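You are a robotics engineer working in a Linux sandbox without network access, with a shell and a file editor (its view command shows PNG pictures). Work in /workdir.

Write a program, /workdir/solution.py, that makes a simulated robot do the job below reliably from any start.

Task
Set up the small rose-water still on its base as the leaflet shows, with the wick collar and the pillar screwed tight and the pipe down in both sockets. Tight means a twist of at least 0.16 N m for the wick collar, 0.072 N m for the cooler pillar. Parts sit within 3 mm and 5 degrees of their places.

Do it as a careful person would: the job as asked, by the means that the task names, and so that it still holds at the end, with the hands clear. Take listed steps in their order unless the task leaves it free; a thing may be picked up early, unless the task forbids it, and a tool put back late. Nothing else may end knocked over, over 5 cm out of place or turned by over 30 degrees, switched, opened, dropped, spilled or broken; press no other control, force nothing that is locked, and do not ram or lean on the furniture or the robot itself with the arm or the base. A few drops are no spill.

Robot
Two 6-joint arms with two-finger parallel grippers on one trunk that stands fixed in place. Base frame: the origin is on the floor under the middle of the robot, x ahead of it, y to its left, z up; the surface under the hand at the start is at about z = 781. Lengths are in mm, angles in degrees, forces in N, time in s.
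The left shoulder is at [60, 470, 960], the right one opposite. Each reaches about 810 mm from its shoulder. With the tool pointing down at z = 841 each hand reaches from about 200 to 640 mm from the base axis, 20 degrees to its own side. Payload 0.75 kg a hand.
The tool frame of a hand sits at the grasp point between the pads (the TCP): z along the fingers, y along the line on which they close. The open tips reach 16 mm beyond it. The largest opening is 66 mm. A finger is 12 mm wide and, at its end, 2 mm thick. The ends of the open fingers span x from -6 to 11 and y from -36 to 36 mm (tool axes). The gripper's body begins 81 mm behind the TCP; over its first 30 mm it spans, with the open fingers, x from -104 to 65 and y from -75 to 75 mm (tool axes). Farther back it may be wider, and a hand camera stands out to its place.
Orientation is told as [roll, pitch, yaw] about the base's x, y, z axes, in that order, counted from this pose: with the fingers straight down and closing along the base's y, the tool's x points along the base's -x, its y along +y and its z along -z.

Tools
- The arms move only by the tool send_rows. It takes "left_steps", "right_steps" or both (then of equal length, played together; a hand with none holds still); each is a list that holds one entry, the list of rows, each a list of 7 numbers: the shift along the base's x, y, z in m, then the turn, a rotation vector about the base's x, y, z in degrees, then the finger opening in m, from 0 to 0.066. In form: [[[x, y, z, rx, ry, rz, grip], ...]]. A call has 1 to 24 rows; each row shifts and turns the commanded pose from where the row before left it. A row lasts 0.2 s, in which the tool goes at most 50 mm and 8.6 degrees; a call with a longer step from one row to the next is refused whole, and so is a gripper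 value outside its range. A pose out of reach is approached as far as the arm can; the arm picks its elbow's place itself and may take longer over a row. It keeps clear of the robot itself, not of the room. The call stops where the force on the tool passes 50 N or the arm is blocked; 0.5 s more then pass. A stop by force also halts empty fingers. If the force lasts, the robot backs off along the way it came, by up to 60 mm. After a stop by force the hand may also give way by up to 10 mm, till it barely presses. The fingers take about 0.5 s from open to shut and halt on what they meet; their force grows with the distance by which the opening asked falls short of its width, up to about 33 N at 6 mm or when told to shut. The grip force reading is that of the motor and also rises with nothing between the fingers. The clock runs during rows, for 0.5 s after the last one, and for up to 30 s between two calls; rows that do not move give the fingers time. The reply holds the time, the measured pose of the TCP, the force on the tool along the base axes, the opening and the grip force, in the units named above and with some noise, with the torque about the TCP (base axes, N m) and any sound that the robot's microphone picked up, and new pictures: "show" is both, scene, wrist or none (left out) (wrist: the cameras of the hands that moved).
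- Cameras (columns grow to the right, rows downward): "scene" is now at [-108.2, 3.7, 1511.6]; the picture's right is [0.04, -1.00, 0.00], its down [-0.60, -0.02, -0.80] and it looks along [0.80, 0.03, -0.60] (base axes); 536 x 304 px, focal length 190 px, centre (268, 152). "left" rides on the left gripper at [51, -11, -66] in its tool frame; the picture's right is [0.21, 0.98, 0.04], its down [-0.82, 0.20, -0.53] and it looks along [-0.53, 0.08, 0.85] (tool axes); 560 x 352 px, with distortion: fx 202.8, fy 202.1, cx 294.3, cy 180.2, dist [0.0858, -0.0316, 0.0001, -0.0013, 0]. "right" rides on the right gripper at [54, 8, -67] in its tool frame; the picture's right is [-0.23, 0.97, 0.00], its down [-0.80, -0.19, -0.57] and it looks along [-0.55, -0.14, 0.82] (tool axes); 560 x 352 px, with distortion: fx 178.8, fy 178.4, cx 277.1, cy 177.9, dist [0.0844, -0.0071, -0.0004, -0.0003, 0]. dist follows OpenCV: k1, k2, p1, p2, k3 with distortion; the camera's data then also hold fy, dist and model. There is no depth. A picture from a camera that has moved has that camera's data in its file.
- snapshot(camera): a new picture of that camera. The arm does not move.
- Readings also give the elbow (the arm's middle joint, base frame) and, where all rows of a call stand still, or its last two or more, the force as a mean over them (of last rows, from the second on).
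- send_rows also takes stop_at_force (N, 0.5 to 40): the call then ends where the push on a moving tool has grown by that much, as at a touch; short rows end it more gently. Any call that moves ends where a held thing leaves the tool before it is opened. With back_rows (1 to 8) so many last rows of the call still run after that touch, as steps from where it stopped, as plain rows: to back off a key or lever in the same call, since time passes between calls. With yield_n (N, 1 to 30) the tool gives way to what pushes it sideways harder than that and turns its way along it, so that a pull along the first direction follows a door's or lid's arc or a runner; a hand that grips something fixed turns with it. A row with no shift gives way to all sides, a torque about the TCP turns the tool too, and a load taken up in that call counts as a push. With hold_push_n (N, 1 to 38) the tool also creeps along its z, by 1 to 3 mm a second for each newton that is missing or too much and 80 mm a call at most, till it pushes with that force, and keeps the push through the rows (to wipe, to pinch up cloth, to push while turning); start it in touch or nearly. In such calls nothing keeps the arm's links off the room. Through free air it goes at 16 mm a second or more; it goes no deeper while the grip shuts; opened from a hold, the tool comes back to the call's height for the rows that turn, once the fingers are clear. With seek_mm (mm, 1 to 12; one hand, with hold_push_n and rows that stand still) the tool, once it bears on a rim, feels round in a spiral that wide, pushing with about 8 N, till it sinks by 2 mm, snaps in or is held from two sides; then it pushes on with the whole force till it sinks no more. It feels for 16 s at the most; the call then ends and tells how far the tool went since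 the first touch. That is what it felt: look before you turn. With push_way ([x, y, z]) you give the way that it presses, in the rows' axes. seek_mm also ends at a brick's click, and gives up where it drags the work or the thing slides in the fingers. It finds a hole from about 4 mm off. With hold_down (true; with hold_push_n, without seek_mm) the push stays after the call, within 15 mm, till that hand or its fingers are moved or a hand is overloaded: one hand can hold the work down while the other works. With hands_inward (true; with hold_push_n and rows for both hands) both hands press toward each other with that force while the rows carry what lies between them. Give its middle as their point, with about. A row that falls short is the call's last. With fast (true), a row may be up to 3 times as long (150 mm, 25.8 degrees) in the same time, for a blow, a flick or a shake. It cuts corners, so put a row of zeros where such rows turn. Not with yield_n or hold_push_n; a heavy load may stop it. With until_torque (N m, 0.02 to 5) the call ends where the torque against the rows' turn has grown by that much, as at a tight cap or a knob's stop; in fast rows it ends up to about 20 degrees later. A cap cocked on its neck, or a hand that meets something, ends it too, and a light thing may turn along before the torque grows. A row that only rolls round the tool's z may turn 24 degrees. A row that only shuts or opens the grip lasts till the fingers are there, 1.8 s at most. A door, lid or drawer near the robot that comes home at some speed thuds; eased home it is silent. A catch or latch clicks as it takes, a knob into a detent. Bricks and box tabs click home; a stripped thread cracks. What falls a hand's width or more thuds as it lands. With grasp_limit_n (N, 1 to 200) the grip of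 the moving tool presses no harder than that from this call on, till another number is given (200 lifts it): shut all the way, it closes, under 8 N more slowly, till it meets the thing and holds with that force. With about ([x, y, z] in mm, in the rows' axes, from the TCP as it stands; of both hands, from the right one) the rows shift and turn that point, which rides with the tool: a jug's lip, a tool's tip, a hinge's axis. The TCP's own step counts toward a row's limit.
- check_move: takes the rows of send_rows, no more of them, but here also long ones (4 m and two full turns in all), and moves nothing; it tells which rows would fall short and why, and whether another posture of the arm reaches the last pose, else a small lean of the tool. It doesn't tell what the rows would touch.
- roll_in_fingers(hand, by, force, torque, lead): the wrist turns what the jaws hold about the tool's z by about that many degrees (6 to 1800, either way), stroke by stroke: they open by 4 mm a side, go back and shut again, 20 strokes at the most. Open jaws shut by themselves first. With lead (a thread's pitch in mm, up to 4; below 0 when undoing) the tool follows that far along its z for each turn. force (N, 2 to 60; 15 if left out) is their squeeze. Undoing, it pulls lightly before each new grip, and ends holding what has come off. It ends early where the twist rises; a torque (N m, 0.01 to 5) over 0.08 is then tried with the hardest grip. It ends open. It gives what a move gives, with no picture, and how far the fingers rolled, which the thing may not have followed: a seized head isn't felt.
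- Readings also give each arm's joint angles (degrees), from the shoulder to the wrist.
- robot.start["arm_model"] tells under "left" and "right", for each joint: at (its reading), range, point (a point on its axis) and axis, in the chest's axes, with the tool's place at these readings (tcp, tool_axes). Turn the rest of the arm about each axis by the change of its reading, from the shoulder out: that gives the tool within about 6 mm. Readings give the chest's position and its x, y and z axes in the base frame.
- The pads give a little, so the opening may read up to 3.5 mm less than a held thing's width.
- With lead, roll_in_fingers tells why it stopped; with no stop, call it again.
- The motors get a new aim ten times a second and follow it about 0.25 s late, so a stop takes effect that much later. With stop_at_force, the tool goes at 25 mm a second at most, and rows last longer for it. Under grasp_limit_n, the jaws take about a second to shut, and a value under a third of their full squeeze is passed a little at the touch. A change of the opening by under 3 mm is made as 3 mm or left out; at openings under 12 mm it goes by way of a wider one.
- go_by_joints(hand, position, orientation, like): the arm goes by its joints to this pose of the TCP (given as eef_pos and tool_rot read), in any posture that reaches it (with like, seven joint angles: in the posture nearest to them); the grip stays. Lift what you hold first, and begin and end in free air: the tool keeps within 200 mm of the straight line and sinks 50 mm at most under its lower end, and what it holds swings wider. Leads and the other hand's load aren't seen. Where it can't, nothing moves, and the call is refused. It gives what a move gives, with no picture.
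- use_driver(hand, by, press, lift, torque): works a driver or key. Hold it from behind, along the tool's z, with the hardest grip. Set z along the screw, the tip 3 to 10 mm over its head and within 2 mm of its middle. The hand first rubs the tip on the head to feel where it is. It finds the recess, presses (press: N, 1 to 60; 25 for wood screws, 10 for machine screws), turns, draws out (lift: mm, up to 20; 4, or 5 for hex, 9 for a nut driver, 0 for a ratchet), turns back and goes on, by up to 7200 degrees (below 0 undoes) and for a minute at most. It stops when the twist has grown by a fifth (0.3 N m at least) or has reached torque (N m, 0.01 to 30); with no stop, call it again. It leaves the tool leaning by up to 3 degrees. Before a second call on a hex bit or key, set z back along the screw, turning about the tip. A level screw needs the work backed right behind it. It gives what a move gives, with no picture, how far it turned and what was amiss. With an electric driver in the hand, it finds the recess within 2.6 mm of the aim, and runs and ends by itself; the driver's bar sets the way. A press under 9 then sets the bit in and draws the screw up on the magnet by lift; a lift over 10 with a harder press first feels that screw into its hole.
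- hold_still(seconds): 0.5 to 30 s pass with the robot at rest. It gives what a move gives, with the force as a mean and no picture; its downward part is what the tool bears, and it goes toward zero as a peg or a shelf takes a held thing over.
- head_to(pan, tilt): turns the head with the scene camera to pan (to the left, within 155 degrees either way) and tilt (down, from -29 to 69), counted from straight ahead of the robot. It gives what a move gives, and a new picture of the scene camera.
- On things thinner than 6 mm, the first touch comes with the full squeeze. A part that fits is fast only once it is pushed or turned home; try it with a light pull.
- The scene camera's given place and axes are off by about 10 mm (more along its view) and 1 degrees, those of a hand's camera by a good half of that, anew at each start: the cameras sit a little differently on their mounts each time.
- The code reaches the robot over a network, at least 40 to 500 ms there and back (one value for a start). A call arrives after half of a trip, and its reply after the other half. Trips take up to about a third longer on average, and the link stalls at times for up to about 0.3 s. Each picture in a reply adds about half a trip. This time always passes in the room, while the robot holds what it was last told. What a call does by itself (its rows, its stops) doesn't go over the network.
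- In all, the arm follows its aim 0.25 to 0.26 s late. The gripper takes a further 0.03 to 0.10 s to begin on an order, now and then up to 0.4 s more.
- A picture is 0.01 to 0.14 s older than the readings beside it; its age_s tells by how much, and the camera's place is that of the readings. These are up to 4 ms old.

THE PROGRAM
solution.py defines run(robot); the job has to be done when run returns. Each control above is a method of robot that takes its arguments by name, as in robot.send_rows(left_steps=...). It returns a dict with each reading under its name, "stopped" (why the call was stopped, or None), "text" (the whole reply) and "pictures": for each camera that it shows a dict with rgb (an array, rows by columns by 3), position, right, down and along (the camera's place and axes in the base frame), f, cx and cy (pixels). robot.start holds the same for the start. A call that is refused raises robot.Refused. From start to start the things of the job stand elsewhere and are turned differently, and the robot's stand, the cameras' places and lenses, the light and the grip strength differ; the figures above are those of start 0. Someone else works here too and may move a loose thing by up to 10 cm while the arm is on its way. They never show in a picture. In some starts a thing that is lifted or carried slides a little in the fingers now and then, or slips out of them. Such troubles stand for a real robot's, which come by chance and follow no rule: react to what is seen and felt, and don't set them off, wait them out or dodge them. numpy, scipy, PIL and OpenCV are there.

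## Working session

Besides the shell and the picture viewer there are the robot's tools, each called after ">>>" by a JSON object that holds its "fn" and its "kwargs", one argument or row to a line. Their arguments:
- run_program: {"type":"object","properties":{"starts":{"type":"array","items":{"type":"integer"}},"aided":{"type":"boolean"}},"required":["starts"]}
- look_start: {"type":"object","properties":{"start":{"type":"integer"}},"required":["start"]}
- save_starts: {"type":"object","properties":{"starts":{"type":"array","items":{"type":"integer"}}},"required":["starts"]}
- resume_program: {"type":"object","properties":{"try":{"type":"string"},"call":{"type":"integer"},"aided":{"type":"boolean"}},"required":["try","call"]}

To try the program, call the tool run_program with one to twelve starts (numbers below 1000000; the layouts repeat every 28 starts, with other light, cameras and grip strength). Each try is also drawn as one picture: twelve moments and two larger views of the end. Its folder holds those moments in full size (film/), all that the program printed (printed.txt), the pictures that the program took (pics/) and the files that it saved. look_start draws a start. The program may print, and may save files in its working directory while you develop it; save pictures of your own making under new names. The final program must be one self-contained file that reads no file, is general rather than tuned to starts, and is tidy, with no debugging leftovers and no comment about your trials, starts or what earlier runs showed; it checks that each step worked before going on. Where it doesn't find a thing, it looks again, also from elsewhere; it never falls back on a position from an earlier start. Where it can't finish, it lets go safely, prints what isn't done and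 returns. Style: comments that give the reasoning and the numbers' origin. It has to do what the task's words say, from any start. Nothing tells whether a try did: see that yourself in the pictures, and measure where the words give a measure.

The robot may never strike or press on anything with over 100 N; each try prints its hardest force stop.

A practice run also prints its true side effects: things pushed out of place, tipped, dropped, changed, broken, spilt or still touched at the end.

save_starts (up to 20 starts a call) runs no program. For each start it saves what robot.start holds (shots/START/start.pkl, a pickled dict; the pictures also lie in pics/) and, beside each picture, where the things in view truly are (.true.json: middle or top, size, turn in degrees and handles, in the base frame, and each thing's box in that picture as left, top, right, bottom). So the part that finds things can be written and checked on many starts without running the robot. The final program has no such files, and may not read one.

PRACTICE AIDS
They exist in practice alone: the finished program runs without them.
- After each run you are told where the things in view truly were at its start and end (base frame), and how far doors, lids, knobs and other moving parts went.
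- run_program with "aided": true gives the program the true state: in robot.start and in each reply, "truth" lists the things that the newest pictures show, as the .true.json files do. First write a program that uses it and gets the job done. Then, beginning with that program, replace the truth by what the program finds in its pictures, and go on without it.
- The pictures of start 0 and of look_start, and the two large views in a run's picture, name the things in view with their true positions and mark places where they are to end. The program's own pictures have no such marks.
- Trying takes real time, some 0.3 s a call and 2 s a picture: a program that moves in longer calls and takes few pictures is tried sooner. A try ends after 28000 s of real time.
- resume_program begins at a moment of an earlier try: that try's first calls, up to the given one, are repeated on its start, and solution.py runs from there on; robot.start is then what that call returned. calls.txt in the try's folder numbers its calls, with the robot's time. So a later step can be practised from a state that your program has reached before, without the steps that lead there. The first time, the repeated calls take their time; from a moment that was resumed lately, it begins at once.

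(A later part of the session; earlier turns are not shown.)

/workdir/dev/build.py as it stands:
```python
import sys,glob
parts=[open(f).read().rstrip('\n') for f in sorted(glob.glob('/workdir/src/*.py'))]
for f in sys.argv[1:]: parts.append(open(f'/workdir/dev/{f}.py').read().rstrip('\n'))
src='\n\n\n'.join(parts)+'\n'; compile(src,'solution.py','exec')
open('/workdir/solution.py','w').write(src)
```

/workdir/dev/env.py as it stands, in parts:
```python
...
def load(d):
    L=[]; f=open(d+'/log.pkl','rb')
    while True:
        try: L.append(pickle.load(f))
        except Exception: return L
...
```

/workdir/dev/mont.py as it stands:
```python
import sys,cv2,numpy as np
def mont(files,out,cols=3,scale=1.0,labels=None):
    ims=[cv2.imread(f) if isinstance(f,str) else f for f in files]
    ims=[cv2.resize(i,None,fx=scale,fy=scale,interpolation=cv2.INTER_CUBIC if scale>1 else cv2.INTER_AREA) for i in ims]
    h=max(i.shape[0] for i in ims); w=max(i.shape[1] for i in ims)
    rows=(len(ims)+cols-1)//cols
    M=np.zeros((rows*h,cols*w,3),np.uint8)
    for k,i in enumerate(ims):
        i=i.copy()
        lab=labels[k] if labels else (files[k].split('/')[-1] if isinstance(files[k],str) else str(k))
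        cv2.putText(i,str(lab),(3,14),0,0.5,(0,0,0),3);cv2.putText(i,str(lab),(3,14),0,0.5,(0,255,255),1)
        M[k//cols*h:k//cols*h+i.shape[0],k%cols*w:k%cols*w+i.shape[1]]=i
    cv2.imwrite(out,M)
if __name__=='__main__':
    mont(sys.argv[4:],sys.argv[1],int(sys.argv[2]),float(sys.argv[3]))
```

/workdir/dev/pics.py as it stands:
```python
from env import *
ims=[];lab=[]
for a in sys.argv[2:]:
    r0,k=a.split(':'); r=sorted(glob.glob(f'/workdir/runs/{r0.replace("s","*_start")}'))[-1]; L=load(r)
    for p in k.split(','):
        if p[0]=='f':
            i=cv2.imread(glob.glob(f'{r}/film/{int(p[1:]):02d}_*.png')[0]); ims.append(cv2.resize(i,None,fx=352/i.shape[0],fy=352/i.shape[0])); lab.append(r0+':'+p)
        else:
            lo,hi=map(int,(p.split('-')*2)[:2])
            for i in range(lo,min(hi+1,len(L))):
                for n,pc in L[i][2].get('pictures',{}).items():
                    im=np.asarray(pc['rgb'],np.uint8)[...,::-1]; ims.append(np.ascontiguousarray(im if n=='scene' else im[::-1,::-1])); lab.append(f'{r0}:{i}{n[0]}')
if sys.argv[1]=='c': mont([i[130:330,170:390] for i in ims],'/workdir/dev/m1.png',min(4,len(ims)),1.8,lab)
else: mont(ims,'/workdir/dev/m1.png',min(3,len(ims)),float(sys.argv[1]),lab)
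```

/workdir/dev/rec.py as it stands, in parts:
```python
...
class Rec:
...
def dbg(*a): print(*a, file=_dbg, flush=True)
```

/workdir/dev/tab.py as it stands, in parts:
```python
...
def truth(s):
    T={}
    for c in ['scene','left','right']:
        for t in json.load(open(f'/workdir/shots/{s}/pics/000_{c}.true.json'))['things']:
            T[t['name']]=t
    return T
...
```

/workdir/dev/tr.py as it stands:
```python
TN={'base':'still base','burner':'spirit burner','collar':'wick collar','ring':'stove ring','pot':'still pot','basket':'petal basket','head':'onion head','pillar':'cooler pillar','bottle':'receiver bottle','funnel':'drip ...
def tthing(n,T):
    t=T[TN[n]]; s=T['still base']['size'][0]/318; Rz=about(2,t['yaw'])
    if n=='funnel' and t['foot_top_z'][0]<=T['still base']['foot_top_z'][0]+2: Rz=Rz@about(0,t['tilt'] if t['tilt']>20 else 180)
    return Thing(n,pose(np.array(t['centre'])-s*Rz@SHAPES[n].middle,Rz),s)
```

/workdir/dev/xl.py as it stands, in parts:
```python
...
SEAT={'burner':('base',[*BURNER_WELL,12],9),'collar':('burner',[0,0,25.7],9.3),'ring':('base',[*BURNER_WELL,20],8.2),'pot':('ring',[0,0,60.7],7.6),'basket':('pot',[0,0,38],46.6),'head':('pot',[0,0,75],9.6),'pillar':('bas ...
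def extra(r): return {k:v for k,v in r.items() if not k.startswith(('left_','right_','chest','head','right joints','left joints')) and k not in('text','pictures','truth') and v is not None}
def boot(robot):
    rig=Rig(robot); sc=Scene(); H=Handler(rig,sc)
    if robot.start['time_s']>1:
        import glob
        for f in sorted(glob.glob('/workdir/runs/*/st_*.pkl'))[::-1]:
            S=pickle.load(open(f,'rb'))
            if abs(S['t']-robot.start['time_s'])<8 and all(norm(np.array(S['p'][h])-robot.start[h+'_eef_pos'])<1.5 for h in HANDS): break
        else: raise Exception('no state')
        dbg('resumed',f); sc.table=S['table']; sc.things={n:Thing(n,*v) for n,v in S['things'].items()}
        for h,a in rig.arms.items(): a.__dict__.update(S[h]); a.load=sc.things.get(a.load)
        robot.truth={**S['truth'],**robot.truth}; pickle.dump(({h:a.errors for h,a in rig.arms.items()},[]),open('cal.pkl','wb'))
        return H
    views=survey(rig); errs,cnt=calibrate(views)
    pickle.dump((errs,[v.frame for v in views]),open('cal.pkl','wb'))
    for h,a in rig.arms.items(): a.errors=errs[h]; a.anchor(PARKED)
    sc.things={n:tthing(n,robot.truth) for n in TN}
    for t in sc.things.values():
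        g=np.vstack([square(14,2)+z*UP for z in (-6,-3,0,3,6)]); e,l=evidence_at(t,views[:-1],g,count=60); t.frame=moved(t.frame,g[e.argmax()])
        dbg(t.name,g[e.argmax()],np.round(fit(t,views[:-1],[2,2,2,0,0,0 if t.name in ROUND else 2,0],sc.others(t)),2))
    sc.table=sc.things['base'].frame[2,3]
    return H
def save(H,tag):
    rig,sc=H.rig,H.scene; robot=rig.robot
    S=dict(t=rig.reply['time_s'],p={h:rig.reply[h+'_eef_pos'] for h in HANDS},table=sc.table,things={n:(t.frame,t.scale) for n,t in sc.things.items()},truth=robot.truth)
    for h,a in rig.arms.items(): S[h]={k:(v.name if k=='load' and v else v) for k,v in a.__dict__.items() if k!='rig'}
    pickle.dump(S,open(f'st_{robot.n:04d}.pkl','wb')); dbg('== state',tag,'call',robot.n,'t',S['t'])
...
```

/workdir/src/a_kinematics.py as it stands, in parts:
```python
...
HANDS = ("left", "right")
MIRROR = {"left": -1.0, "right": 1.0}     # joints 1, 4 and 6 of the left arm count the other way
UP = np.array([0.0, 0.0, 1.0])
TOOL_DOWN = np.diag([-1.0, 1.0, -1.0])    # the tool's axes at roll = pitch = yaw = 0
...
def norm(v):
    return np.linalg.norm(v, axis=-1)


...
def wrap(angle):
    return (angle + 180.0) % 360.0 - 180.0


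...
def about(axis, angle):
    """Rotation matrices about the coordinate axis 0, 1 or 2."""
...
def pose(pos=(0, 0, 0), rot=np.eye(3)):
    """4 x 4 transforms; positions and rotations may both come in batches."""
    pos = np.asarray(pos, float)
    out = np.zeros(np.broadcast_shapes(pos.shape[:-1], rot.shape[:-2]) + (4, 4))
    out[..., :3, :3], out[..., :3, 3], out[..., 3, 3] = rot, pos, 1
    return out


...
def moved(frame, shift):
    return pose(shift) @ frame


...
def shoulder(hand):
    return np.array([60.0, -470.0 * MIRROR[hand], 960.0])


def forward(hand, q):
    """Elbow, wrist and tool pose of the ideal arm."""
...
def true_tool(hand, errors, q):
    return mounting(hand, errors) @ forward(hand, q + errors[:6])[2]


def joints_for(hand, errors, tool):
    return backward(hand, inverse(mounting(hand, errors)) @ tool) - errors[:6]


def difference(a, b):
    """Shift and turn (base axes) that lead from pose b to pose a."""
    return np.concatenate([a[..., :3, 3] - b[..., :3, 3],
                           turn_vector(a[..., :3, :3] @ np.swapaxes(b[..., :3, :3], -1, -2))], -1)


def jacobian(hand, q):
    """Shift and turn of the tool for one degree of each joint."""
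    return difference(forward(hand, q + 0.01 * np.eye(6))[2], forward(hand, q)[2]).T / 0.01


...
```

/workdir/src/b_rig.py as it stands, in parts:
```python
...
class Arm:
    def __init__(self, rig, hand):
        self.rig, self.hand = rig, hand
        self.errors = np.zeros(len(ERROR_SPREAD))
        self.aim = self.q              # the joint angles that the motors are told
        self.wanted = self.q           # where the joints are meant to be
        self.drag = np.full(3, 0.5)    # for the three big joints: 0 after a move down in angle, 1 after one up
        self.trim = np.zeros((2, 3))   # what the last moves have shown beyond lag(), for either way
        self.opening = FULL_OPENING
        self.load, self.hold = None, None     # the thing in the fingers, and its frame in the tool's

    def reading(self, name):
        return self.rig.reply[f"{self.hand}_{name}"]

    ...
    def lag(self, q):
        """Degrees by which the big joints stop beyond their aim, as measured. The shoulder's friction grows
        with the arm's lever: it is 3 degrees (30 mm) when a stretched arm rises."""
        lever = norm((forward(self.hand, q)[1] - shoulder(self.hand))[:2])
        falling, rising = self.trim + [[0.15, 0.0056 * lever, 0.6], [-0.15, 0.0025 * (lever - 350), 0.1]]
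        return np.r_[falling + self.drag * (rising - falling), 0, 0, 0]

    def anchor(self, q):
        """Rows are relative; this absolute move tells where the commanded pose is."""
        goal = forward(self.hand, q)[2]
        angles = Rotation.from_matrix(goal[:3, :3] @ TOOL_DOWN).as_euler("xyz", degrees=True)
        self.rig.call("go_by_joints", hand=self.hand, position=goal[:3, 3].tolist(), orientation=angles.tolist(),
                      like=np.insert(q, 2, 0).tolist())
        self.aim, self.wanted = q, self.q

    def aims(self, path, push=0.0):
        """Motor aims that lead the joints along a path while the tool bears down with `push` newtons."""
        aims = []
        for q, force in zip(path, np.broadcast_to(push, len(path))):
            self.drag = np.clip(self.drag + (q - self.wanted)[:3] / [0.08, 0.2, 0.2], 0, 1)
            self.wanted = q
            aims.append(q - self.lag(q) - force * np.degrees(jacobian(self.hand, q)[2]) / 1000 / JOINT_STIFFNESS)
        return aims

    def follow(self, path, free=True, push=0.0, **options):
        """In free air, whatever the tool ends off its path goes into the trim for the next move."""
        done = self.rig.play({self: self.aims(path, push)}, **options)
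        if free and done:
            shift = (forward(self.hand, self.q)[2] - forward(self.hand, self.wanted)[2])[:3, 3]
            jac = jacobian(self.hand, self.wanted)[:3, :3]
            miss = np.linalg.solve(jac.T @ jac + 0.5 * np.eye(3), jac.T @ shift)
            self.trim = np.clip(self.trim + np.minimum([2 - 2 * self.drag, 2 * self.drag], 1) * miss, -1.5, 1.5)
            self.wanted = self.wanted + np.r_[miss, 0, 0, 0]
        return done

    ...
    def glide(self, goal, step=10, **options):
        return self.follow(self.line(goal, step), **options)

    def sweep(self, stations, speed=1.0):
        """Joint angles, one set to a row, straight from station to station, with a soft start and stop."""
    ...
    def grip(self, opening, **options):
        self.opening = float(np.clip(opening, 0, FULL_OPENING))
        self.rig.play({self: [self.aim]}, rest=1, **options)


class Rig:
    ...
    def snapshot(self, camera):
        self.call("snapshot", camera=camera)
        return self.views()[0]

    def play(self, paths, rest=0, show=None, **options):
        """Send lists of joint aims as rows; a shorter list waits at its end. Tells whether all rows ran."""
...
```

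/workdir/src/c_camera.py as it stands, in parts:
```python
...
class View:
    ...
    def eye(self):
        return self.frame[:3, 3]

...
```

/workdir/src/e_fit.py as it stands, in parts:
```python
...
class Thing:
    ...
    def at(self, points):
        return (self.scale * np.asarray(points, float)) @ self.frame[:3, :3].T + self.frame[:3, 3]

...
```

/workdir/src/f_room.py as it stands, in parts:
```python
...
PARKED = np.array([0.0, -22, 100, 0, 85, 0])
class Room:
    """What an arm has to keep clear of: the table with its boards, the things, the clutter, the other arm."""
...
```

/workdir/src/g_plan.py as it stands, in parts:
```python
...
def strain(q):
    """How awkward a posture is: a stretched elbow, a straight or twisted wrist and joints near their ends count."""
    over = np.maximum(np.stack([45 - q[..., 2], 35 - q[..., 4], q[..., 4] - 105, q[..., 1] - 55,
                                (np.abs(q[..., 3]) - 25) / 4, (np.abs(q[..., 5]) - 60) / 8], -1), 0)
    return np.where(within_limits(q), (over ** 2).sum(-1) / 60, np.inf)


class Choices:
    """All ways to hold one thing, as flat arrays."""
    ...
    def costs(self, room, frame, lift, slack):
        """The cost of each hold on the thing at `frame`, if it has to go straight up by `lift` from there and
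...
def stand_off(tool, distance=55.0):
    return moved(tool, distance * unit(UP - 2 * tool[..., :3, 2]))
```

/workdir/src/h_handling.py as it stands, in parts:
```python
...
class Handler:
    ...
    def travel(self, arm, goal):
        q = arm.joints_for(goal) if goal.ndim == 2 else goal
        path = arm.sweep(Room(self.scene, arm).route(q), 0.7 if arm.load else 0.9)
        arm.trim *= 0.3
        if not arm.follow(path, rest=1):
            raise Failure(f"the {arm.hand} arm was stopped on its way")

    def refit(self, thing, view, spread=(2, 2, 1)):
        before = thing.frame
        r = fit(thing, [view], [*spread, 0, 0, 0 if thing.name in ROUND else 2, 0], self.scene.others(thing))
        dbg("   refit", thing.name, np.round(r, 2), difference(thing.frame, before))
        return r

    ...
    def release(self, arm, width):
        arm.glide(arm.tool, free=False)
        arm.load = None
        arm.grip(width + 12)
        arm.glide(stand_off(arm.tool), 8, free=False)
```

```bash
cd /workdir; tail -n +13 runs/013_start7/dbg.txt; tail -n 22 runs/013_start0/dbg.txt; cd dev; python3 pics.py 1 013s7:56-66 013s0:60-68
```

```text
== state boot call 14 t 43.8
burner left tilt 10.0 cost 2.2919415063185666
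   refit burner [  0.65 724.88] [-0.55  0.19  0.72  0.   -0.    0.  ]
   refit burner [  0.59 725.75] [ 0.1  -0.08 -0.14  0.   -0.    0.  ]
   approach 18 [-0.7   1.2  -0.94  0.15  0.38  0.16]
   approach 5 [ 0.31  0.62 -0.26  0.14  0.47  0.25]
   approach 0 [0.61 0.15 0.12 0.11 0.37 0.4 ]
   grip 50.0 50.78616285320422 30.1 [ 1.19 -0.54  0.11  0.2  -0.01  0.11]
   inhand burner [  0.6  577.64] [-0.05 -0.05  1.69 -0.09  1.84 -0.  ]
  TRUE burner [385.0, 233.0, 849.0] yaw -15.0 tilt 0 foot 830.0 est-true [1.8 0.1 1.5]
   refit base [   0.75 1732.3 ] [-0.04  0.07 -0.11 -0.   -0.   -0.05]
   inhand burner [  0.52 581.17] [-0.34  0.21  0.3  -0.41 -0.43  0.08]
   refit base [   0.72 1667.66] [ 0.03 -0.02 -0.01 -0.   -0.   -0.04]
  TRUE burner [507.0, 58.0, 830.0] yaw -47.0 tilt 2 foot 811.0 est-true [2.9 0.7 0.9]
  TRUE base [515.0, -14.0, 795.0] yaw -83.0 tilt 0 foot 778.0 est-true [2.  0.9 0.3]
   above 7 [-0.91  1.03  7.04] 0.4
   above 5 [-0.68  1.15  2.92] 0.6
   above 3.5 [-0.08  0.69  3.21] 0.4
   above 2.5 [-0.07  0.62  2.81] 0.4
   above 2 [ 0.89 -0.2   2.23] 0.3
   above 2 [-0.07  0.04  0.92] 0.4
   down [-0.84  0.63  3.66] [7.8, -5.9, 0.5]
   down [ 0.35 -0.36  3.07] [4.7, -3.4, 3.1]
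  TRUE burner [506.0, 59.0, 809.0] yaw -47.0 tilt 2 foot 790.0 est-true [2.9 0.5 0.7]
   refit burner [  0.68 635.72] [-0.58  0.15 -0.37 -0.   -0.   -0.  ]
  TRUE burner [506.0, 59.0, 808.0] yaw -47.0 tilt 0 foot 790.0 est-true [2.  0.8 1.3]
  TRUE base [515.0, -14.0, 795.0] yaw -83.0 tilt 0 foot 778.0 est-true [2.  0.9 0.3]
== state burner call 41 t 84.4
collar right tilt 35.0 cost 9.683433999873941
   refit collar [  0.63 269.08] [ 0.26  0.01  0.22 -0.    0.   -0.  ]
   refit collar [  0.61 303.12] [ 0.1   0.06  0.09  0.    0.   -0.  ]
   approach 18 [-0.31 -1.46 -0.67 -0.16  0.33 -0.18]
   approach 5 [ 0.58 -0.48  0.01 -0.15  0.44 -0.25]
   approach 0 [ 0.94  0.76  0.88  0.01 -0.21 -0.28]
   grip 29.2 29.04968550314207 30.6 [ 2.26  1.85  0.92  0.31 -0.3   0.03]
   inhand collar [  0.62 257.36] [-0.42 -0.32 -0.62 -0.31  1.38  0.15]
  TRUE collar [359.0, -336.0, 845.0] yaw 43.0 tilt 1 foot 831.0 est-true [ 3.2  0.2 -0.5]
   refit burner [  0.63 647.27] [ 0.85  0.29 -0.19 -0.   -0.   -0.  ]
   inhand collar [  0.62 254.47] [-0.94  0.18  0.01  0.14 -1.3  -0.07]
   refit burner [  0.62 526.24] [-0.1  -0.19  0.1   0.   -0.   -0.  ]
  TRUE collar [507.0, 61.0, 851.0] yaw 107.0 tilt 1 foot 838.0 est-true [0.9 0.1 0.3]
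  TRUE burner [506.0, 59.0, 808.0] yaw -47.0 tilt 0 foot 790.0 est-true [2.8 0.9 1.2]
   above 7 [-0.79 -0.84  6.27] 0.4
   above 5 [0.42 0.5  3.98] 0.3
   above 3.5 [ 1.21 -0.29  0.28] 0.2
   above 2.5 [-0.55 -0.65  5.69] 0.1
   above 2 [0.88 0.18 5.01] 0.1
   above 2 [0.35 0.4  3.2 ] 0.0
   above 2 [-0.08  0.17  2.  ] 0.1
   down [-0.31 -0.5   7.31] [-8.7, -10.8, 1.7]
   down [0.64 0.3  7.26] [1.4, 2.4, 3.9]
  TRUE collar [507.0, 60.0, 837.0] yaw 108.0 tilt 1 foot 824.0 est-true [2.4 0.2 0.7]
  TRUE burner [507.0, 60.0, 808.0] yaw -45.0 tilt 0 foot 790.0 est-true [ 1.8 -0.1  1.2]
== state collar on call 66 t 123.3
   approach 0 [-0.24 -0.64 -0.42 -0.17  0.25 -0.24]
   grip 29.0 29.409434002775097 33.4 [ 0.28 -0.59 -0.55 -0.1   0.1  -0.25]
   inhand collar [  0.58 269.77] [-0.04 -0.12 -0.21 -0.08  1.35  0.01]
  TRUE collar [305.0, -447.0, 850.0] yaw 9.0 tilt 0 foot 836.0 est-true [-9.3 -0.4  1.3]
   refit burner [  0.61 641.44] [-1.32 -0.2  -0.84  0.    0.   -0.  ]
   inhand collar [  0.52 266.37] [-0.17 -0.21  0.17 -0.02  0.36  0.  ]
   refit burner [  0.5  384.04] [ 1.   -0.12  0.06  0.    0.    0.  ]
  TRUE collar [531.0, -62.0, 857.0] yaw 94.0 tilt 1 foot 843.0 est-true [-6.2 -1.3  2. ]
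  TRUE burner [534.0, -62.0, 812.0] yaw 175.0 tilt 0 foot 793.0 est-true [-6.2 -2.1  6.6]
   above 7 [-0.8   0.58  5.35] 0.3
   above 5 [-1.18 -1.07  0.3 ] 0.5
   above 3.5 [-0.01 -0.49  8.17] 0.3
   above 2.5 [1.74 0.25 9.51] 0.6
   above 2 [1.31 1.25 4.24] 0.4
   above 2 [1.2  1.37 4.05] 0.4
   above 2 [-0.53 -0.41  1.04] 0.2
   down [-1.58 -1.13  5.78] [-4.5, -4.4, 2.1]
   down [-0.6  -0.3   2.82] [3.5, 3.2, 6.7]
   down [ 0.26 -0.2   2.47] [5.9, 4.8, 8.0]
  TRUE collar [535.0, -62.0, 841.0] yaw 93.0 tilt 0 foot 827.0 est-true [-7.  -2.3  1.7]
  TRUE burner [535.0, -62.0, 812.0] yaw 176.0 tilt 0 foot 793.0 est-true [-7.2 -2.1  6.6]
== state collar on call 68 t 122.2
```

View /workdir/dev/m1.png

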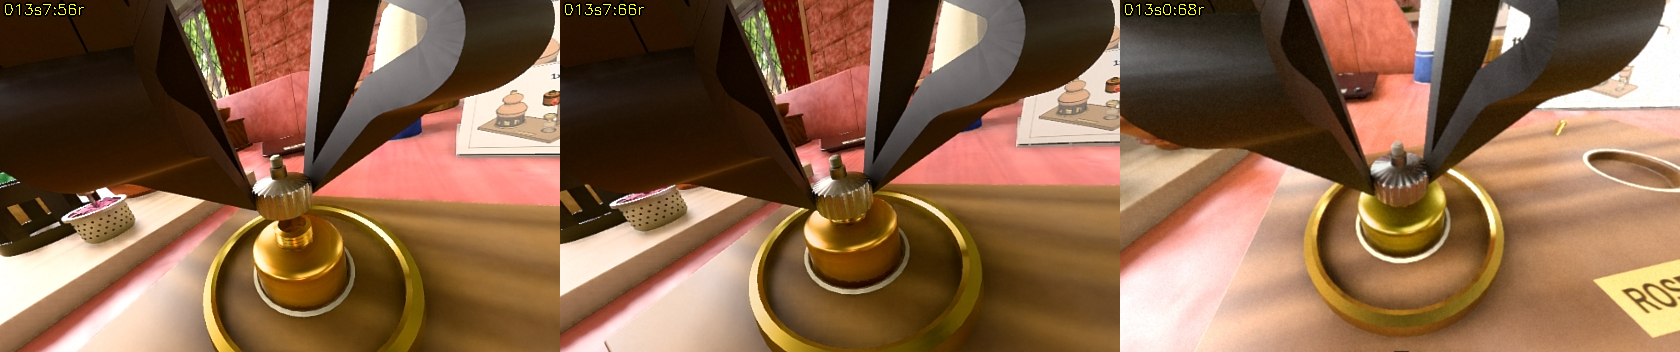

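```bash
cd /workdir; cat > dev/x6.py <<'E'
def mkfollow(cols,gain):
    def follow(self, path, free=True, push=0.0, **options):
        done = self.rig.play({self: [a-self.wt for a in self.aims(path, push)]}, **options)
        if free and done:
            shift = (forward(self.hand, self.q)[2] - forward(self.hand, self.wanted)[2])[:3, 3]
            jac = jacobian(self.hand, self.wanted)[:3]*cols
            miss = np.linalg.solve(jac.T @ jac + 0.5 * np.eye(6), jac.T @ shift)*gain
            self.trim = np.clip(self.trim + np.minimum([2 - 2 * self.drag, 2 * self.drag], 1) * miss[:3], -1.5, 1.5)
            self.wt[3:]+=miss[3:]
            self.wanted = self.wanted + np.r_[miss[:3], 0, 0, 0]
        return done
    return follow
def mkint(cols):
    def follow(self, path, free=True, push=0.0, **options):
        done = self.rig.play({self: [a-self.wt for a in self.aims(path, push)]}, **options)
        if free and done:
            shift = (forward(self.hand, self.q)[2] - forward(self.hand, self.wanted)[2])[:3, 3]
            jac = jacobian(self.hand, self.wanted)[:3]*cols
            self.wt+=np.linalg.solve(jac.T @ jac + 0.5 * np.eye(6), jac.T @ shift)*cols
        return done
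    return follow
def run(robot):
    robot=Rec(robot); rig=Rig(robot); rng=np.random.default_rng(int(abs(robot.start['left_eef_pos'][0])*10)); out=[]
    for a in rig.arms.values(): a.anchor(PARKED); a.wt=np.zeros(6)
    a=rig.arms[HANDS[rng.integers(2)]]
    for k in range(5):
        while True:
            r=rng.uniform(380,740); az=rng.uniform(0,45)*MIRROR[a.hand]; tilt=rng.uniform(0,55)
            g=pose(shoulder(a.hand)*[1,1,0]+about(2,az)@[r,0,rng.uniform(985,1010)],about(2,az+rng.uniform(-30,30))@about(1,-tilt)@TOOL_DOWN)
            if strain(a.joints_for(np.stack([g,moved(g,60*UP)]))).max()<3 and g[0,3]<640: break
        for m,f in enumerate([mkfollow(np.array([1,1,1,0,0,0]),1),mkfollow(np.array([1,1,0,1,1,0]),1),mkint(np.array([1,1,0,1,1,0])),mkint(np.array([1,1,0,2,1,0]))]):
            Arm.follow=f; a.trim*=0; a.wt*=0
            q=a.joints_for(moved(g,45*UP)); a.follow(a.sweep([q+[-10*(-1)**k,-14,12,0,0,0],q]),rest=1); E=[]
            for h in (45,25,13,7,4,2,1,0):
                if h<45: a.glide(moved(g,h*UP),4)
                d=difference(a.tool,moved(g,h*UP)); E.append(np.r_[about(2,-az)@d[:3],norm(d[3:])])
            out.append((m,q,np.array(E)))
    pickle.dump(out,open('out.pkl','wb'))
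E
python3 dev/build.py rec xl x6
```

```text
(no output)
```

>>> {"fn": "run_program", "kwargs": {
  "starts": [0,7],
  "aided": true
}}

```text
start 0: the program ran to its end; ended at 228 s after 162 calls; force stops 0; side effects: none; picture: runs/014_start0/film.png
truly, at the start (base frame, mm): still base middle [553.0, -134.0, 798.0], turned -75.0 degrees; spirit burner middle [461.0, 142.0, 821.0], turned -94.0 degrees; stove ring middle [499.0, 283.0, 837.0], turned 21.0 degrees; still pot middle [626.0, 305.0, 845.0], turned -37.0 degrees; petal basket middle [556.0, 180.0, 832.0], turned -39.0 degrees; onion head middle [650.0, 176.0, 843.0], turned 152.0 degrees; receiver bottle middle [357.0, -503.0, 842.0], turned -156.0 degrees; drip funnel middle [335.0, -381.0, 807.0], turned -140.0 degrees; cooler drum middle [442.0, -396.0, 836.0], turned -96.0 degrees; swan neck pipe middle [545.0, -466.0, 828.0], turned -96.0 degrees; wick collar middle [306.0, -447.0, 816.0], turned 9.0 degrees; cooler pillar middle [464.0, -533.0, 868.0], turned 101.0 degrees; still cooler board middle [432.0, -455.0, 806.0], turned -96.0 degrees; still pot board middle [566.0, 237.0, 791.0], turned -89.0 degrees; leaflet middle [801.0, -422.0, 914.0], turned -103.0 degrees
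truly, at the end (base frame, mm): still base middle [553.0, -134.0, 798.0], turned -75.0 degrees; spirit burner middle [461.0, 142.0, 821.0], turned -94.0 degrees; stove ring middle [499.0, 283.0, 837.0], turned 21.0 degrees; still pot middle [626.0, 305.0, 845.0], turned -37.0 degrees; petal basket middle [556.0, 180.0, 832.0], turned -39.0 degrees; onion head middle [650.0, 176.0, 843.0], turned 152.0 degrees; receiver bottle middle [357.0, -503.0, 842.0], turned -156.0 degrees; drip funnel middle [335.0, -381.0, 807.0], turned -140.0 degrees; cooler drum middle [442.0, -396.0, 836.0], turned -96.0 degrees; swan neck pipe middle [545.0, -466.0, 828.0], turned -96.0 degrees; wick collar middle [306.0, -447.0, 816.0], turned 9.0 degrees; cooler pillar middle [464.0, -533.0, 868.0], turned 101.0 degrees; leaflet middle [801.0, -422.0, 914.0], turned -103.0 degrees; still cooler board middle [432.0, -455.0, 806.0], turned -96.0 degrees; small green t-shirt middle [560.0, 615.0, 816.0], its own corners (two of the hem, then the upper outer ends) [[533.0, 571.0, 789.0], [548.0, 635.0, 788.0], [552.0, 703.0, 788.0], [588.0, 545.0, 788.0]], the middle of its top edge [582.0, 668.0, 809.0], 20% lying open; small wicker basket middle [554.0, 615.0, 819.0], turned -98.0 degrees

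start 7: the program ran to its end; ended at 246 s after 162 calls; force stops 0; side effects: none; picture: runs/014_start7/film.png
truly, at the start (base frame, mm): still base middle [515.0, -14.0, 795.0], turned -83.0 degrees; spirit burner middle [385.0, 233.0, 818.0], turned -12.0 degrees; stove ring middle [434.0, 374.0, 835.0], turned 147.0 degrees; still pot middle [553.0, 399.0, 843.0], turned 126.0 degrees; petal basket middle [464.0, 267.0, 830.0], turned -61.0 degrees; onion head middle [598.0, 248.0, 841.0], turned -161.0 degrees; receiver bottle middle [392.0, -406.0, 838.0], turned 159.0 degrees; drip funnel middle [378.0, -283.0, 804.0], turned 130.0 degrees; cooler drum middle [485.0, -289.0, 832.0], turned -93.0 degrees; swan neck pipe middle [592.0, -349.0, 824.0], turned -91.0 degrees; wick collar middle [357.0, -338.0, 813.0], turned 42.0 degrees; cooler pillar middle [518.0, -422.0, 864.0], turned -9.0 degrees; still cooler board middle [480.0, -348.0, 802.0], turned -91.0 degrees
truly, at the end (base frame, mm): still base middle [515.0, -14.0, 795.0], turned -83.0 degrees; spirit burner middle [385.0, 233.0, 818.0], turned -12.0 degrees; stove ring middle [434.0, 374.0, 835.0], turned 147.0 degrees; still pot middle [553.0, 399.0, 843.0], turned 126.0 degrees; petal basket middle [464.0, 267.0, 830.0], turned -61.0 degrees; onion head middle [598.0, 248.0, 841.0], turned -161.0 degrees; receiver bottle middle [392.0, -406.0, 838.0], turned 159.0 degrees; drip funnel middle [378.0, -283.0, 804.0], turned 130.0 degrees; cooler drum middle [485.0, -289.0, 832.0], turned -93.0 degrees; swan neck pipe middle [592.0, -349.0, 824.0], turned -91.0 degrees; wick collar middle [357.0, -338.0, 813.0], turned 42.0 degrees; cooler pillar middle [518.0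, -422.0, 864.0], turned -9.0 degrees; still cooler board middle [480.0, -348.0, 802.0], turned -91.0 degrees; leaflet middle [816.0, -257.0, 911.0], turned -97.0 degrees; still pot board middle [494.0, 334.0, 789.0], turned -88.0 degrees; small green t-shirt middle [369.0, 719.0, 813.0], its own corners (two of the hem, then the upper outer ends) [[352.0, 670.0, 785.0], [353.0, 736.0, 785.0], [343.0, 803.0, 785.0], [410.0, 656.0, 785.0]], the middle of its top edge [380.0, 775.0, 806.0], 20% lying open
```

```bash
cd /workdir/dev; cat > an6.py <<'E'
from env import *
O=sum([pickle.load(open(f,'rb')) for f in glob.glob(f'/workdir/runs/{sys.argv[1]}_*/out.pkl')],[])
for m in sorted({o[0] for o in O}):
    E=np.array([e for k,q,e in O if k==m]); print(m); print(np.sqrt((E**2).mean(0)).T); print(' maxlat',norm(E[:,:,:2]).max(0),'maxz',abs(E[:,:,2]).max(0))
E
python3 an6.py 014
```

```text
0
[[1.06 0.44 0.46 0.63 0.35 0.47 0.55 0.58]
 [1.19 0.86 0.87 0.67 0.63 0.6  0.4  0.62]
 [2.14 1.15 0.77 0.71 0.96 0.66 0.88 1.14]
 [0.46 0.43 0.38 0.45 0.39 0.44 0.47 0.46]]
 maxlat [2.58 1.56 1.72 1.53 1.23 1.46 1.21 2.24] maxz [3.75 1.76 1.33 1.42 1.83 1.49 1.78 3.01]
1
[[1.   0.99 0.57 0.47 0.36 0.38 0.29 0.25]
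 [1.23 1.41 1.08 0.67 0.52 0.64 0.55 0.55]
 [2.47 2.47 1.38 0.93 0.81 0.81 0.95 0.89]
 [0.43 0.37 0.36 0.39 0.44 0.44 0.43 0.41]]
 maxlat [2.45 3.   2.37 1.26 1.06 1.45 1.07 1.15] maxz [4.85 3.87 3.53 1.92 1.76 2.02 1.78 1.78]
2
[[1.78 1.66 0.55 0.64 0.53 0.52 0.42 0.56]
 [1.38 1.18 0.72 0.77 0.68 0.45 0.33 0.55]
 [2.56 2.89 1.1  1.35 1.49 1.3  1.42 0.56]
 [0.41 0.61 0.29 0.47 0.45 0.48 0.46 0.36]]
 maxlat [2.79 3.29 1.71 1.63 1.59 1.14 1.12 1.95] maxz [4.44 4.83 2.23 3.78 3.38 3.57 3.18 1.08]
3
[[1.5  1.04 0.59 0.59 0.24 0.43 0.37 0.34]
 [0.85 0.97 0.91 0.48 0.65 0.71 0.69 0.62]
 [2.39 2.73 0.92 1.51 1.11 1.16 1.19 1.48]
 [0.41 0.44 0.39 0.46 0.5  0.51 0.53 0.51]]
 maxlat [2.06 2.09 1.43 1.34 1.05 1.28 1.39 1.22] maxz [3.64 4.53 2.43 4.38 3.27 2.77 2.83 3.57]
```

```bash
cd /workdir; python3 - <<'E'
s=open('src/b_rig.py').read()
s=s.replace("self.drag = np.full(3, 0.5)    # for the three big joints:","self.drag = np.full(6, 0.5)    # for the three big joints:").replace("np.zeros((2, 3))   #","np.zeros((2, 6))   #")
s=s.replace('''        falling, rising = self.trim + [[0.15, 0.0056 * lever, 0.6], [-0.15, 0.0025 * (lever - 350), 0.1]]
        return np.r_[falling + self.drag * (rising - falling), 0, 0, 0]''','''        falling, rising = self.trim + [[0.15, 0.0056 * lever, 0.6, 0, 0, 0], [-0.15, 0.0025 * (lever - 350), 0.1, 0, 0, 0]]
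        return falling + self.drag * (rising - falling)''')
s=s.replace("(q - self.wanted)[:3] / [0.08, 0.2, 0.2]","(q - self.wanted) * [12, 5, 5, 0, 0, 0]")
s=s.replace("self.wanted)[:3, :3]\n            miss = np.linalg.solve(jac.T @ jac + 0.5 * np.eye(3)","self.wanted)[:3]\n            miss = np.linalg.solve(jac.T @ jac + 0.5 * np.eye(6)").replace("self.wanted + np.r_[miss, 0, 0, 0]","self.wanted + miss")
open('src/b_rig.py','w').write(s)
s=open('dev/xl.py').read()
s=s.replace("a.load=sc.things.get(a.load)","a.load=sc.things.get(a.load); a.drag=np.r_[a.drag[:3],.5,.5,.5]; a.trim=np.c_[a.trim,np.zeros((2,3))][:,:6]")
open('dev/xl.py','w').write(s)
E
cat > dev/x7.py <<'E'
def swung(tool,axis,ang,pitch=0):
    ang=np.asarray(ang,float)
    return pose(axis+np.multiply.outer(ang,UP)*pitch/360,about(2,ang))@pose(-axis)@tool
def rep(H,a,tag):
    T=H.rig.robot.truth; c=T[TN['collar']]; b=T[TN['burner']]
    dbg(tag,'col',c['yaw'],c['centre'][2],c['tilt'],'bur',b['yaw'],b['centre'],b['tilt'],'F',a.reading('contact_force'),'T',a.reading('ft_torque'),'lag',a.q-a.aim,'off',difference(a.tool,true_tool(a.hand,a.errors,a.wanted)),a.gap,{k:v for k,v in extra(H.rig.reply).items() if k!='time_s'})
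def run(robot):
    robot=Rec(robot); H=boot(robot); a=[a for a in H.rig.arms.values() if a.load][0]; t=a.load
    tool=a.tool; axis=t.frame[:3,3].copy(); ang=np.arange(-180,181,6.); st=strain(a.joints_for(swung(tool,axis,ang))); ok=st<max(st[30]+1,6)
    lo=hi=30
    while lo>0 and ok[lo-1]: lo-=1
    while hi<60 and ok[hi+1]: hi+=1
    lo,hi=max(ang[lo],-60),min(ang[hi],60); dbg(lo,hi,a.q); cur=0; a.load=None
    for k in range(12):
        A=np.linspace(cur,lo,int((cur-lo)/7)+2)[1:]
        a.follow(a.joints_for(swung(moved(tool,-cur*2/360*UP),axis,A,2)),free=False,push=4,show='wrist'); rep(H,a,'turn')
        tool[2,3]=a.tool[2,3]
        a.follow(a.joints_for(swung(tool,axis,[lo])),free=False); a.grip(42)
        A=np.linspace(lo,hi,int((hi-lo)/8)+2)[1:]; cur=hi
        a.follow(a.joints_for(swung(tool,axis,A))); a.follow(a.joints_for(swung(tool,axis,A[-1:]))); dbg('   back',difference(a.tool,swung(tool,axis,hi))); a.grip(0)
    save(H,'12')
E
python3 dev/build.py rec xl x7
```

```text
(no output)
```

>>> {"fn": "resume_program", "kwargs": {
  "try": "013_start7",
  "call": 66,
  "aided": true
}}

```text
start 7: the program ran to its end; ended at 252 s after 72 calls; force stops 0; side effects: rs wick is still touched; picture: runs/015_start7/film.png
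truly, at the start (base frame, mm): still base middle [515.0, -14.0, 795.0], turned -83.0 degrees; spirit burner middle [385.0, 233.0, 818.0], turned -12.0 degrees; stove ring middle [434.0, 374.0, 835.0], turned 147.0 degrees; still pot middle [553.0, 399.0, 843.0], turned 126.0 degrees; petal basket middle [464.0, 267.0, 830.0], turned -61.0 degrees; onion head middle [598.0, 248.0, 841.0], turned -161.0 degrees; receiver bottle middle [392.0, -406.0, 838.0], turned 159.0 degrees; drip funnel middle [378.0, -283.0, 804.0], turned 130.0 degrees; cooler drum middle [485.0, -289.0, 832.0], turned -93.0 degrees; swan neck pipe middle [592.0, -349.0, 824.0], turned -91.0 degrees; wick collar middle [357.0, -338.0, 813.0], turned 42.0 degrees; cooler pillar middle [518.0, -422.0, 864.0], turned -9.0 degrees; still cooler board middle [480.0, -348.0, 802.0], turned -91.0 degrees
truly, at the end (base frame, mm): still base middle [515.0, -14.0, 795.0], turned -84.0 degrees; spirit burner middle [507.0, 59.0, 808.0], turned -59.0 degrees; stove ring middle [434.0, 374.0, 835.0], turned 147.0 degrees; still pot middle [553.0, 399.0, 843.0], turned 126.0 degrees; petal basket middle [464.0, 267.0, 830.0], turned -61.0 degrees; onion head middle [598.0, 248.0, 841.0], turned -161.0 degrees; receiver bottle middle [392.0, -406.0, 838.0], turned 159.0 degrees; drip funnel middle [378.0, -283.0, 804.0], turned 130.0 degrees; cooler drum middle [485.0, -289.0, 832.0], turned -93.0 degrees; swan neck pipe middle [592.0, -349.0, 824.0], turned -91.0 degrees; wick collar middle [507.0, 59.0, 834.0], turned -143.0 degrees; cooler pillar middle [518.0, -422.0, 864.0], turned -9.0 degrees; still pot board middle [494.0, 334.0, 789.0], turned -88.0 degrees; kitchen scale tare button middle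 [848.0, 181.0, 797.0], slid to -0.0 (shut 0.0, open 2.0); sugar loaf middle [908.0, 42.0, 892.0], turned 100.0 degrees; small green t-shirt middle [369.0, 719.0, 813.0], its own corners (two of the hem, then the upper outer ends) [[352.0, 670.0, 785.0], [353.0, 736.0, 785.0], [343.0, 803.0, 785.0], [410.0, 656.0, 785.0]], the middle of its top edge [380.0, 775.0, 806.0], 20% lying open
truly, parts that move: kitchen scale tare button slides from 0 (shut) to 2 (open) mm: -0 at the start, -0 to -0 on the way, -0 at the end
```

```bash
cd /workdir; cut -c1-260 runs/015_start7/dbg.txt
```

```text
resumed /workdir/runs/013_start7/st_0066.pkl
-24.0 30.0 [49.95 57.81 44.42 -2.7  43.8   4.71]
turn col 85.0 837.0 0 bur -46.0 [506.0, 60.0, 808.0] 0 F [-11.1, -17.1, 6.9] T [0.01, -0.22, 0.09] lag [-0.47 -0.26  0.23  0.06 -0.4  -1.08] off [-0.09 -0.75 -0.13  0.23  0.89  0.37] 28.8 {'taken': '', 'arm_model': {'left': {'at': [61.7, 26.54, 0.0, 50.82, 0.1
   back [ 0.59 -0.48 -0.31 -0.22 -0.11 -0.02]
turn col 31.0 837.0 1 bur -54.0 [506.0, 60.0, 808.0] 0 F [-9.8, -16.6, 5.4] T [0.06, -0.27, 0.12] lag [-0.39 -0.32  0.56 -0.26 -0.44 -0.71] off [-1.28 -0.91 -0.22  0.1   0.89  0.2 ] 28.8 {'taken': '', 'arm_model': {'left': {'at': [61.7, 26.54, 0.0, 50.82, 0.11
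   back [-0.3  -0.08  0.6  -0.05 -0.1   0.17]
turn col -22.0 836.0 0 bur -56.0 [507.0, 60.0, 808.0] 0 F [-3.3, -6.8, 6.9] T [0.06, -0.08, 0.11] lag [-0.37 -0.68  0.82 -0.51 -0.52 -0.22] off [-0.71 -0.6   0.13  0.37  0.68 -0.04] 28.8 {'taken': '', 'arm_model': {'left': {'at': [61.7, 26.54, 0.0, 50.82, 0.11
   back [ 0.66  1.98  8.52  0.42 -0.48  0.14]
turn col -77.0 836.0 0 bur -52.0 [506.0, 59.0, 808.0] 0 F [-6.2, -14.5, 10.9] T [0.23, -0.02, 0.07] lag [-0.62 -1.46  1.17 -0.37 -1.46 -0.17] off [ 1.86 -0.9   5.33  1.09  0.33 -0.05] 28.4 {'taken': '', 'arm_model': {'left': {'at': [61.7, 26.54, 0.0, 50.82, 0.
   back [ 1.38 -0.51  1.27  0.05 -0.36 -0.04]
turn col -129.0 836.0 0 bur -53.0 [506.0, 60.0, 808.0] 0 F [-8.4, -16.3, 9.2] T [0.16, -0.11, 0.09] lag [-0.64 -0.55  0.25 -0.13 -0.43 -0.63] off [0.9  0.12 2.58 0.77 0.62 0.13] 28.4 {'taken': '', 'arm_model': {'left': {'at': [61.7, 26.54, 0.0, 50.82, 0.11, 10
   back [ 0.25  1.28  1.31  0.23 -0.49  0.06]
turn col 177.0 836.0 0 bur -53.0 [506.0, 59.0, 808.0] 0 F [-7.3, -15.4, 6.1] T [0.12, -0.17, 0.1] lag [-0.61 -0.7   0.96 -0.48 -1.13 -0.49] off [ 0.42 -1.36  1.39  0.39  0.53  0.17] 28.4 {'taken': '', 'arm_model': {'left': {'at': [61.7, 26.54, 0.0, 50.82, 0.11
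   back [ 0.17  0.69  1.01 -0.28 -0.08 -0.03]
turn col 123.0 835.0 0 bur -54.0 [506.0, 59.0, 808.0] 0 F [-7.6, -16.5, 7.1] T [-0.02, -0.13, 0.08] lag [-0.59 -0.23 -0.1  -0.27 -0.27 -1.  ] off [ 0.19 -1.27  1.3   0.02  0.69  0.3 ] 27.7 {'taken': '', 'arm_model': {'left': {'at': [61.7, 26.54, 0.0, 50.82, 0.
   back [-0.9   0.91  0.41 -0.06 -0.15  0.05]
turn col 70.0 835.0 1 bur -54.0 [506.0, 59.0, 808.0] 0 F [-7.9, -15.7, 5.6] T [0.06, -0.2, 0.12] lag [-0.59 -0.35  0.37 -0.16 -0.56 -0.74] off [ 0.85 -1.32  0.6   0.39  0.76  0.14] 27.4 {'taken': '', 'arm_model': {'left': {'at': [61.7, 26.54, 0.0, 50.82, 0.11,
   back [ 1.26  1.36  3.23  0.2  -0.41 -0.08]
turn col 17.0 835.0 1 bur -55.0 [506.0, 59.0, 809.0] 1 F [-6.2, -13.2, 7.6] T [0.1, -0.14, 0.09] lag [-0.58 -0.41 -0.41 -0.26 -0.48 -0.83] off [ 1.67 -1.32  3.92  0.4   0.55  0.07] 6.5 {'taken': '', 'arm_model': {'left': {'at': [61.7, 26.54, 0.0, 50.82, 0.11, 
   back [ 2.17  1.45  8.72  0.38 -0.52  0.17]
turn col -37.0 834.0 0 bur -57.0 [506.0, 59.0, 808.0] 0 F [-6.1, -13.6, 9.4] T [0.21, -0.06, 0.09] lag [-0.51 -1.14  0.79 -0.53 -1.38 -0.18] off [ 0.75 -1.51  2.    0.55  0.48 -0.03] 6.5 {'taken': '', 'arm_model': {'left': {'at': [61.7, 26.54, 0.0, 50.82, 0.11
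   back [-0.42  0.37 -0.11 -0.15 -0.06  0.14]
turn col -90.0 834.0 1 bur -59.0 [506.0, 59.0, 809.0] 1 F [4.8, 3.0, 7.8] T [-0.13, 0.08, -0.04] lag [-0.52 -0.37  0.87 -0.33 -0.84 -0.17] off [ 0.01 -1.88 -1.93  0.35  0.9  -0.16] 6.5 {'taken': '', 'arm_model': {'left': {'at': [61.7, 26.54, 0.0, 50.82, 0.11, 
   back [ 0.06  1.18  0.63  0.07 -0.32  0.21]
turn col -143.0 834.0 1 bur -59.0 [506.0, 59.0, 808.0] 1 F [-7.1, -15.0, 6.1] T [0.23, -0.15, 0.11] lag [-0.58 -0.8   1.24 -0.33 -1.33 -0.23] off [ 1.11 -1.65  0.95  0.69  0.62 -0.03] 6.5 {'taken': '', 'arm_model': {'left': {'at': [61.7, 26.54, 0.0, 50.82, 0.1
   back [ 1.3   0.87  6.98  0.22 -0.33  0.23]
== state 12 call 72 t 251.9
```

```bash
cd /workdir
cat >> src/g_plan.py <<'E'


def best_stroke(costs):
    """The run of bearings that gives the longest stroke for its strain: its price, its first hold, its length."""
    rows = costs.reshape(-1, 36)
    spans = np.arange(2, 19)
    prices = np.array([np.max([np.roll(rows, k, 1) for k in range(span + 1)], 0).ravel() + 80 / span for span in spans])
    span, first = np.unravel_index(prices.argmin(), prices.shape)
    return prices.min(), first, 10 * spans[span]


def swung(tool, pivot, angles, pitch=0.0):
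    """The tool's poses as it screws about an upright axis."""
    return pose(pivot + np.multiply.outer(angles, UP) * pitch / 360, about(2, angles)) @ pose(-pivot) @ tool
E
sed -i "s/k not in('text','pictures','truth') and v is not None/k in('sound','sounds','stopped') and v/" dev/xl.py
cat > dev/x7.py <<'E'
def rep(H,a,tag,n='collar',p='burner'):
    T=H.rig.robot.truth; c=T[TN[n]]; b=T[TN[p]]
    dbg(tag,'yaw',c['yaw'],b['yaw'],'z',c['centre'][2],b['centre'],'tilt',c['tilt'],'F',a.reading('contact_force'),'T',a.reading('ft_torque'),'off',difference(a.tool,true_tool(a.hand,a.errors,a.wanted)).round(1),a.gap,extra(H.rig.reply))
def run(robot):
    robot=Rec(robot); H=boot(robot); sc=H.scene; a=[a for a in H.rig.arms.values() if a.load][0]; t=a.load
    H.release(a,29); H.travel(a,PARKED); t.frame=pose(sc.things['burner'].at([0,0,33]))
    C=Choices(t); (c,i,span),a=min(((best_stroke(C.costs(Room(sc,a,[t],PARKED),t.frame,0,12)),a) for a in H.rig.arms.values()),key=lambda x:x[0][0])
    dbg(a.hand,c,C.tilt[i],span); a.opening=42; H.travel(a,stand_off(t.frame@C.tools[i])); H.refit(t,H.rig.snapshot(a.hand),(2,2,0)); a.glide(stand_off(t.frame@C.tools[i],15)); a.glide(t.frame@C.tools[i],5)
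    for k in range(16):
        tool=t.frame@C.tools[i]; a.glide(tool); dbg('   back',difference(a.tool,tool).round(1)); a.grip(0,grasp_limit_n=12); y0=robot.truth[TN['burner']]['yaw']
        A=np.linspace(0,-span,span//8+2)
        a.follow(a.joints_for(swung(tool,t.frame[:3,3],A,2)),free=False,push=2,show='wrist'); rep(H,a,'turn')
        t.frame=moved(t.frame,-2*span/360*UP); tool=t.frame@C.tools[i]
        a.opening=42; a.follow(a.joints_for(swung(tool,t.frame[:3,3],np.r_[A[-1],A[-1],A[-1],A[::-1]])))
        if abs(wrap(robot.truth[TN['burner']]['yaw']-y0))>25: break
    a.glide(tool); save(H,'seated')
E
python3 dev/build.py rec xl x7; cd dev; python3 - <<'E'
from env import *
L=load('/workdir/runs/015_start7'); print(L[5][2]['text']); print(list(L[5][2]))
E
```

```text
time_s: 131.7
left_eef_pos: [355.7, 469.9, 1133.9]
left_tool_rot: [0.2, -17.5, -0.3]
left_contact_force: [8.8, -1.1, 5.0]
left_ft_torque: [0.0, -0.27, -0.01]
left_finger_gap: 62.6
left_grip_force: 0.1
left_joint angles: [0.1, -22.1, 0.0, 99.8, -0.2, 84.8, -0.2]
left_elbow: [2.9, 470.0, 1260.1]
right_eef_pos: [510.0, 54.4, 841.0]
right_tool_rot: [0.6, -34.5, 76.7]
right_contact_force: [2.4, 3.0, -0.4]
right_ft_torque: [0.1, -0.02, -0.01]
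right_finger_gap: 41.8
right_grip_force: 0.1
right_joint angles: [44.2, 64.0, 0.0, 32.2, 22.2, 56.1, -40.7]
right_elbow: [272.1, -263.8, 1038.0]
right joints allow a turn about the tool's z of: [210.0, -130.0]
chest position: [0.2, 0.2, 959.9]
chest axes: [[1.0, 0.0, 0.0], [0.0, 1.0, 0.0], [0.0, 0.0, 1.0]]
head pan, tilt: [0.0, 48.0]
['stopped', 'text', 'time_s', 'left_eef_pos', 'left_tool_rot', 'left_contact_force', 'left_ft_torque', 'left_finger_gap', 'left_grip_force', 'left_joint angles', 'left_elbow', 'right_eef_pos', 'right_tool_rot', 'right_contact_force', 'right_ft_torque', 'right_finger_gap', 'right_grip_force', 'right_joint angles', 'right_elbow', "right joints allow a turn about the tool's z of", 'chest position', 'chest axes', 'head pan, tilt', 'truth', 'pictures']
```

>>> {"fn": "resume_program", "kwargs": {
  "try": "013_start7",
  "call": 66,
  "aided": true
}}

```text
start 7: the program ran to its end; ended at 157 s after 13 calls; force stops 0; side effects: the hand isn't clear of rs wick; picture: runs/016_start7/film.png
truly, at the start (base frame, mm): still base middle [515.0, -14.0, 795.0], turned -83.0 degrees; spirit burner middle [385.0, 233.0, 818.0], turned -12.0 degrees; stove ring middle [434.0, 374.0, 835.0], turned 147.0 degrees; still pot middle [553.0, 399.0, 843.0], turned 126.0 degrees; petal basket middle [464.0, 267.0, 830.0], turned -61.0 degrees; onion head middle [598.0, 248.0, 841.0], turned -161.0 degrees; receiver bottle middle [392.0, -406.0, 838.0], turned 159.0 degrees; drip funnel middle [378.0, -283.0, 804.0], turned 130.0 degrees; cooler drum middle [485.0, -289.0, 832.0], turned -93.0 degrees; swan neck pipe middle [592.0, -349.0, 824.0], turned -91.0 degrees; wick collar middle [357.0, -338.0, 813.0], turned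 42.0 degrees; cooler pillar middle [518.0, -422.0, 864.0], turned -9.0 degrees; still cooler board middle [480.0, -348.0, 802.0], turned -91.0 degrees
truly, at the end (base frame, mm): still base middle [515.0, -14.0, 795.0], turned -83.0 degrees; spirit burner middle [507.0, 60.0, 808.0], turned -78.0 degrees; stove ring middle [434.0, 374.0, 835.0], turned 147.0 degrees; still pot middle [553.0, 399.0, 843.0], turned 126.0 degrees; petal basket middle [464.0, 267.0, 830.0], turned -61.0 degrees; onion head middle [598.0, 248.0, 841.0], turned -161.0 degrees; receiver bottle middle [392.0, -406.0, 838.0], turned 159.0 degrees; drip funnel middle [378.0, -283.0, 804.0], turned 130.0 degrees; cooler drum middle [485.0, -289.0, 832.0], turned -93.0 degrees; swan neck pipe middle [592.0, -349.0, 824.0], turned -91.0 degrees; wick collar middle [507.0, 60.0, 836.0], turned -22.0 degrees; cooler pillar middle [518.0, -422.0, 864.0], turned -9.0 degrees; still pot board middle [494.0, 334.0, 789.0], turned -88.0 degrees; still cooler board middle [480.0, -348.0, 802.0], turned -91.0 degrees; sugar loaf middle [908.0, 42.0, 892.0], turned 100.0 degrees; leaflet middle [816.0, -257.0, 911.0], turned -97.0 degrees
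```

```bash
cd /workdir; cut -c1-260 runs/016_start7/dbg.txt
```

```text
resumed /workdir/runs/013_start7/st_0066.pkl
left 7.108679641226986 30.0 130
   refit collar [  0.61 284.68] [-1.53 -0.16 -0.   -0.   -0.   -0.  ]
   back [ 1.3 -0.1 -1.  -0.2 -0.1  0. ]
turn yaw -22.0 -78.0 z 836.0 [507.0, 60.0, 808.0] tilt 0 F [-15.5, 9.7, 2.2] T [-0.04, -0.15, 0.13] off [ 1.8  0.9 -0.7  0.5 -0.7  0.5] 29.5 {}
== state seated call 13 t 157.0
```

```bash
cd /workdir; sed -i "s/push=2,/push=6,/; s/-y0))>25/-y0))>100/; s/grasp_limit_n=12/grasp_limit_n=16/" dev/x7.py; python3 dev/build.py rec xl x7
```

```text
(no output)
```

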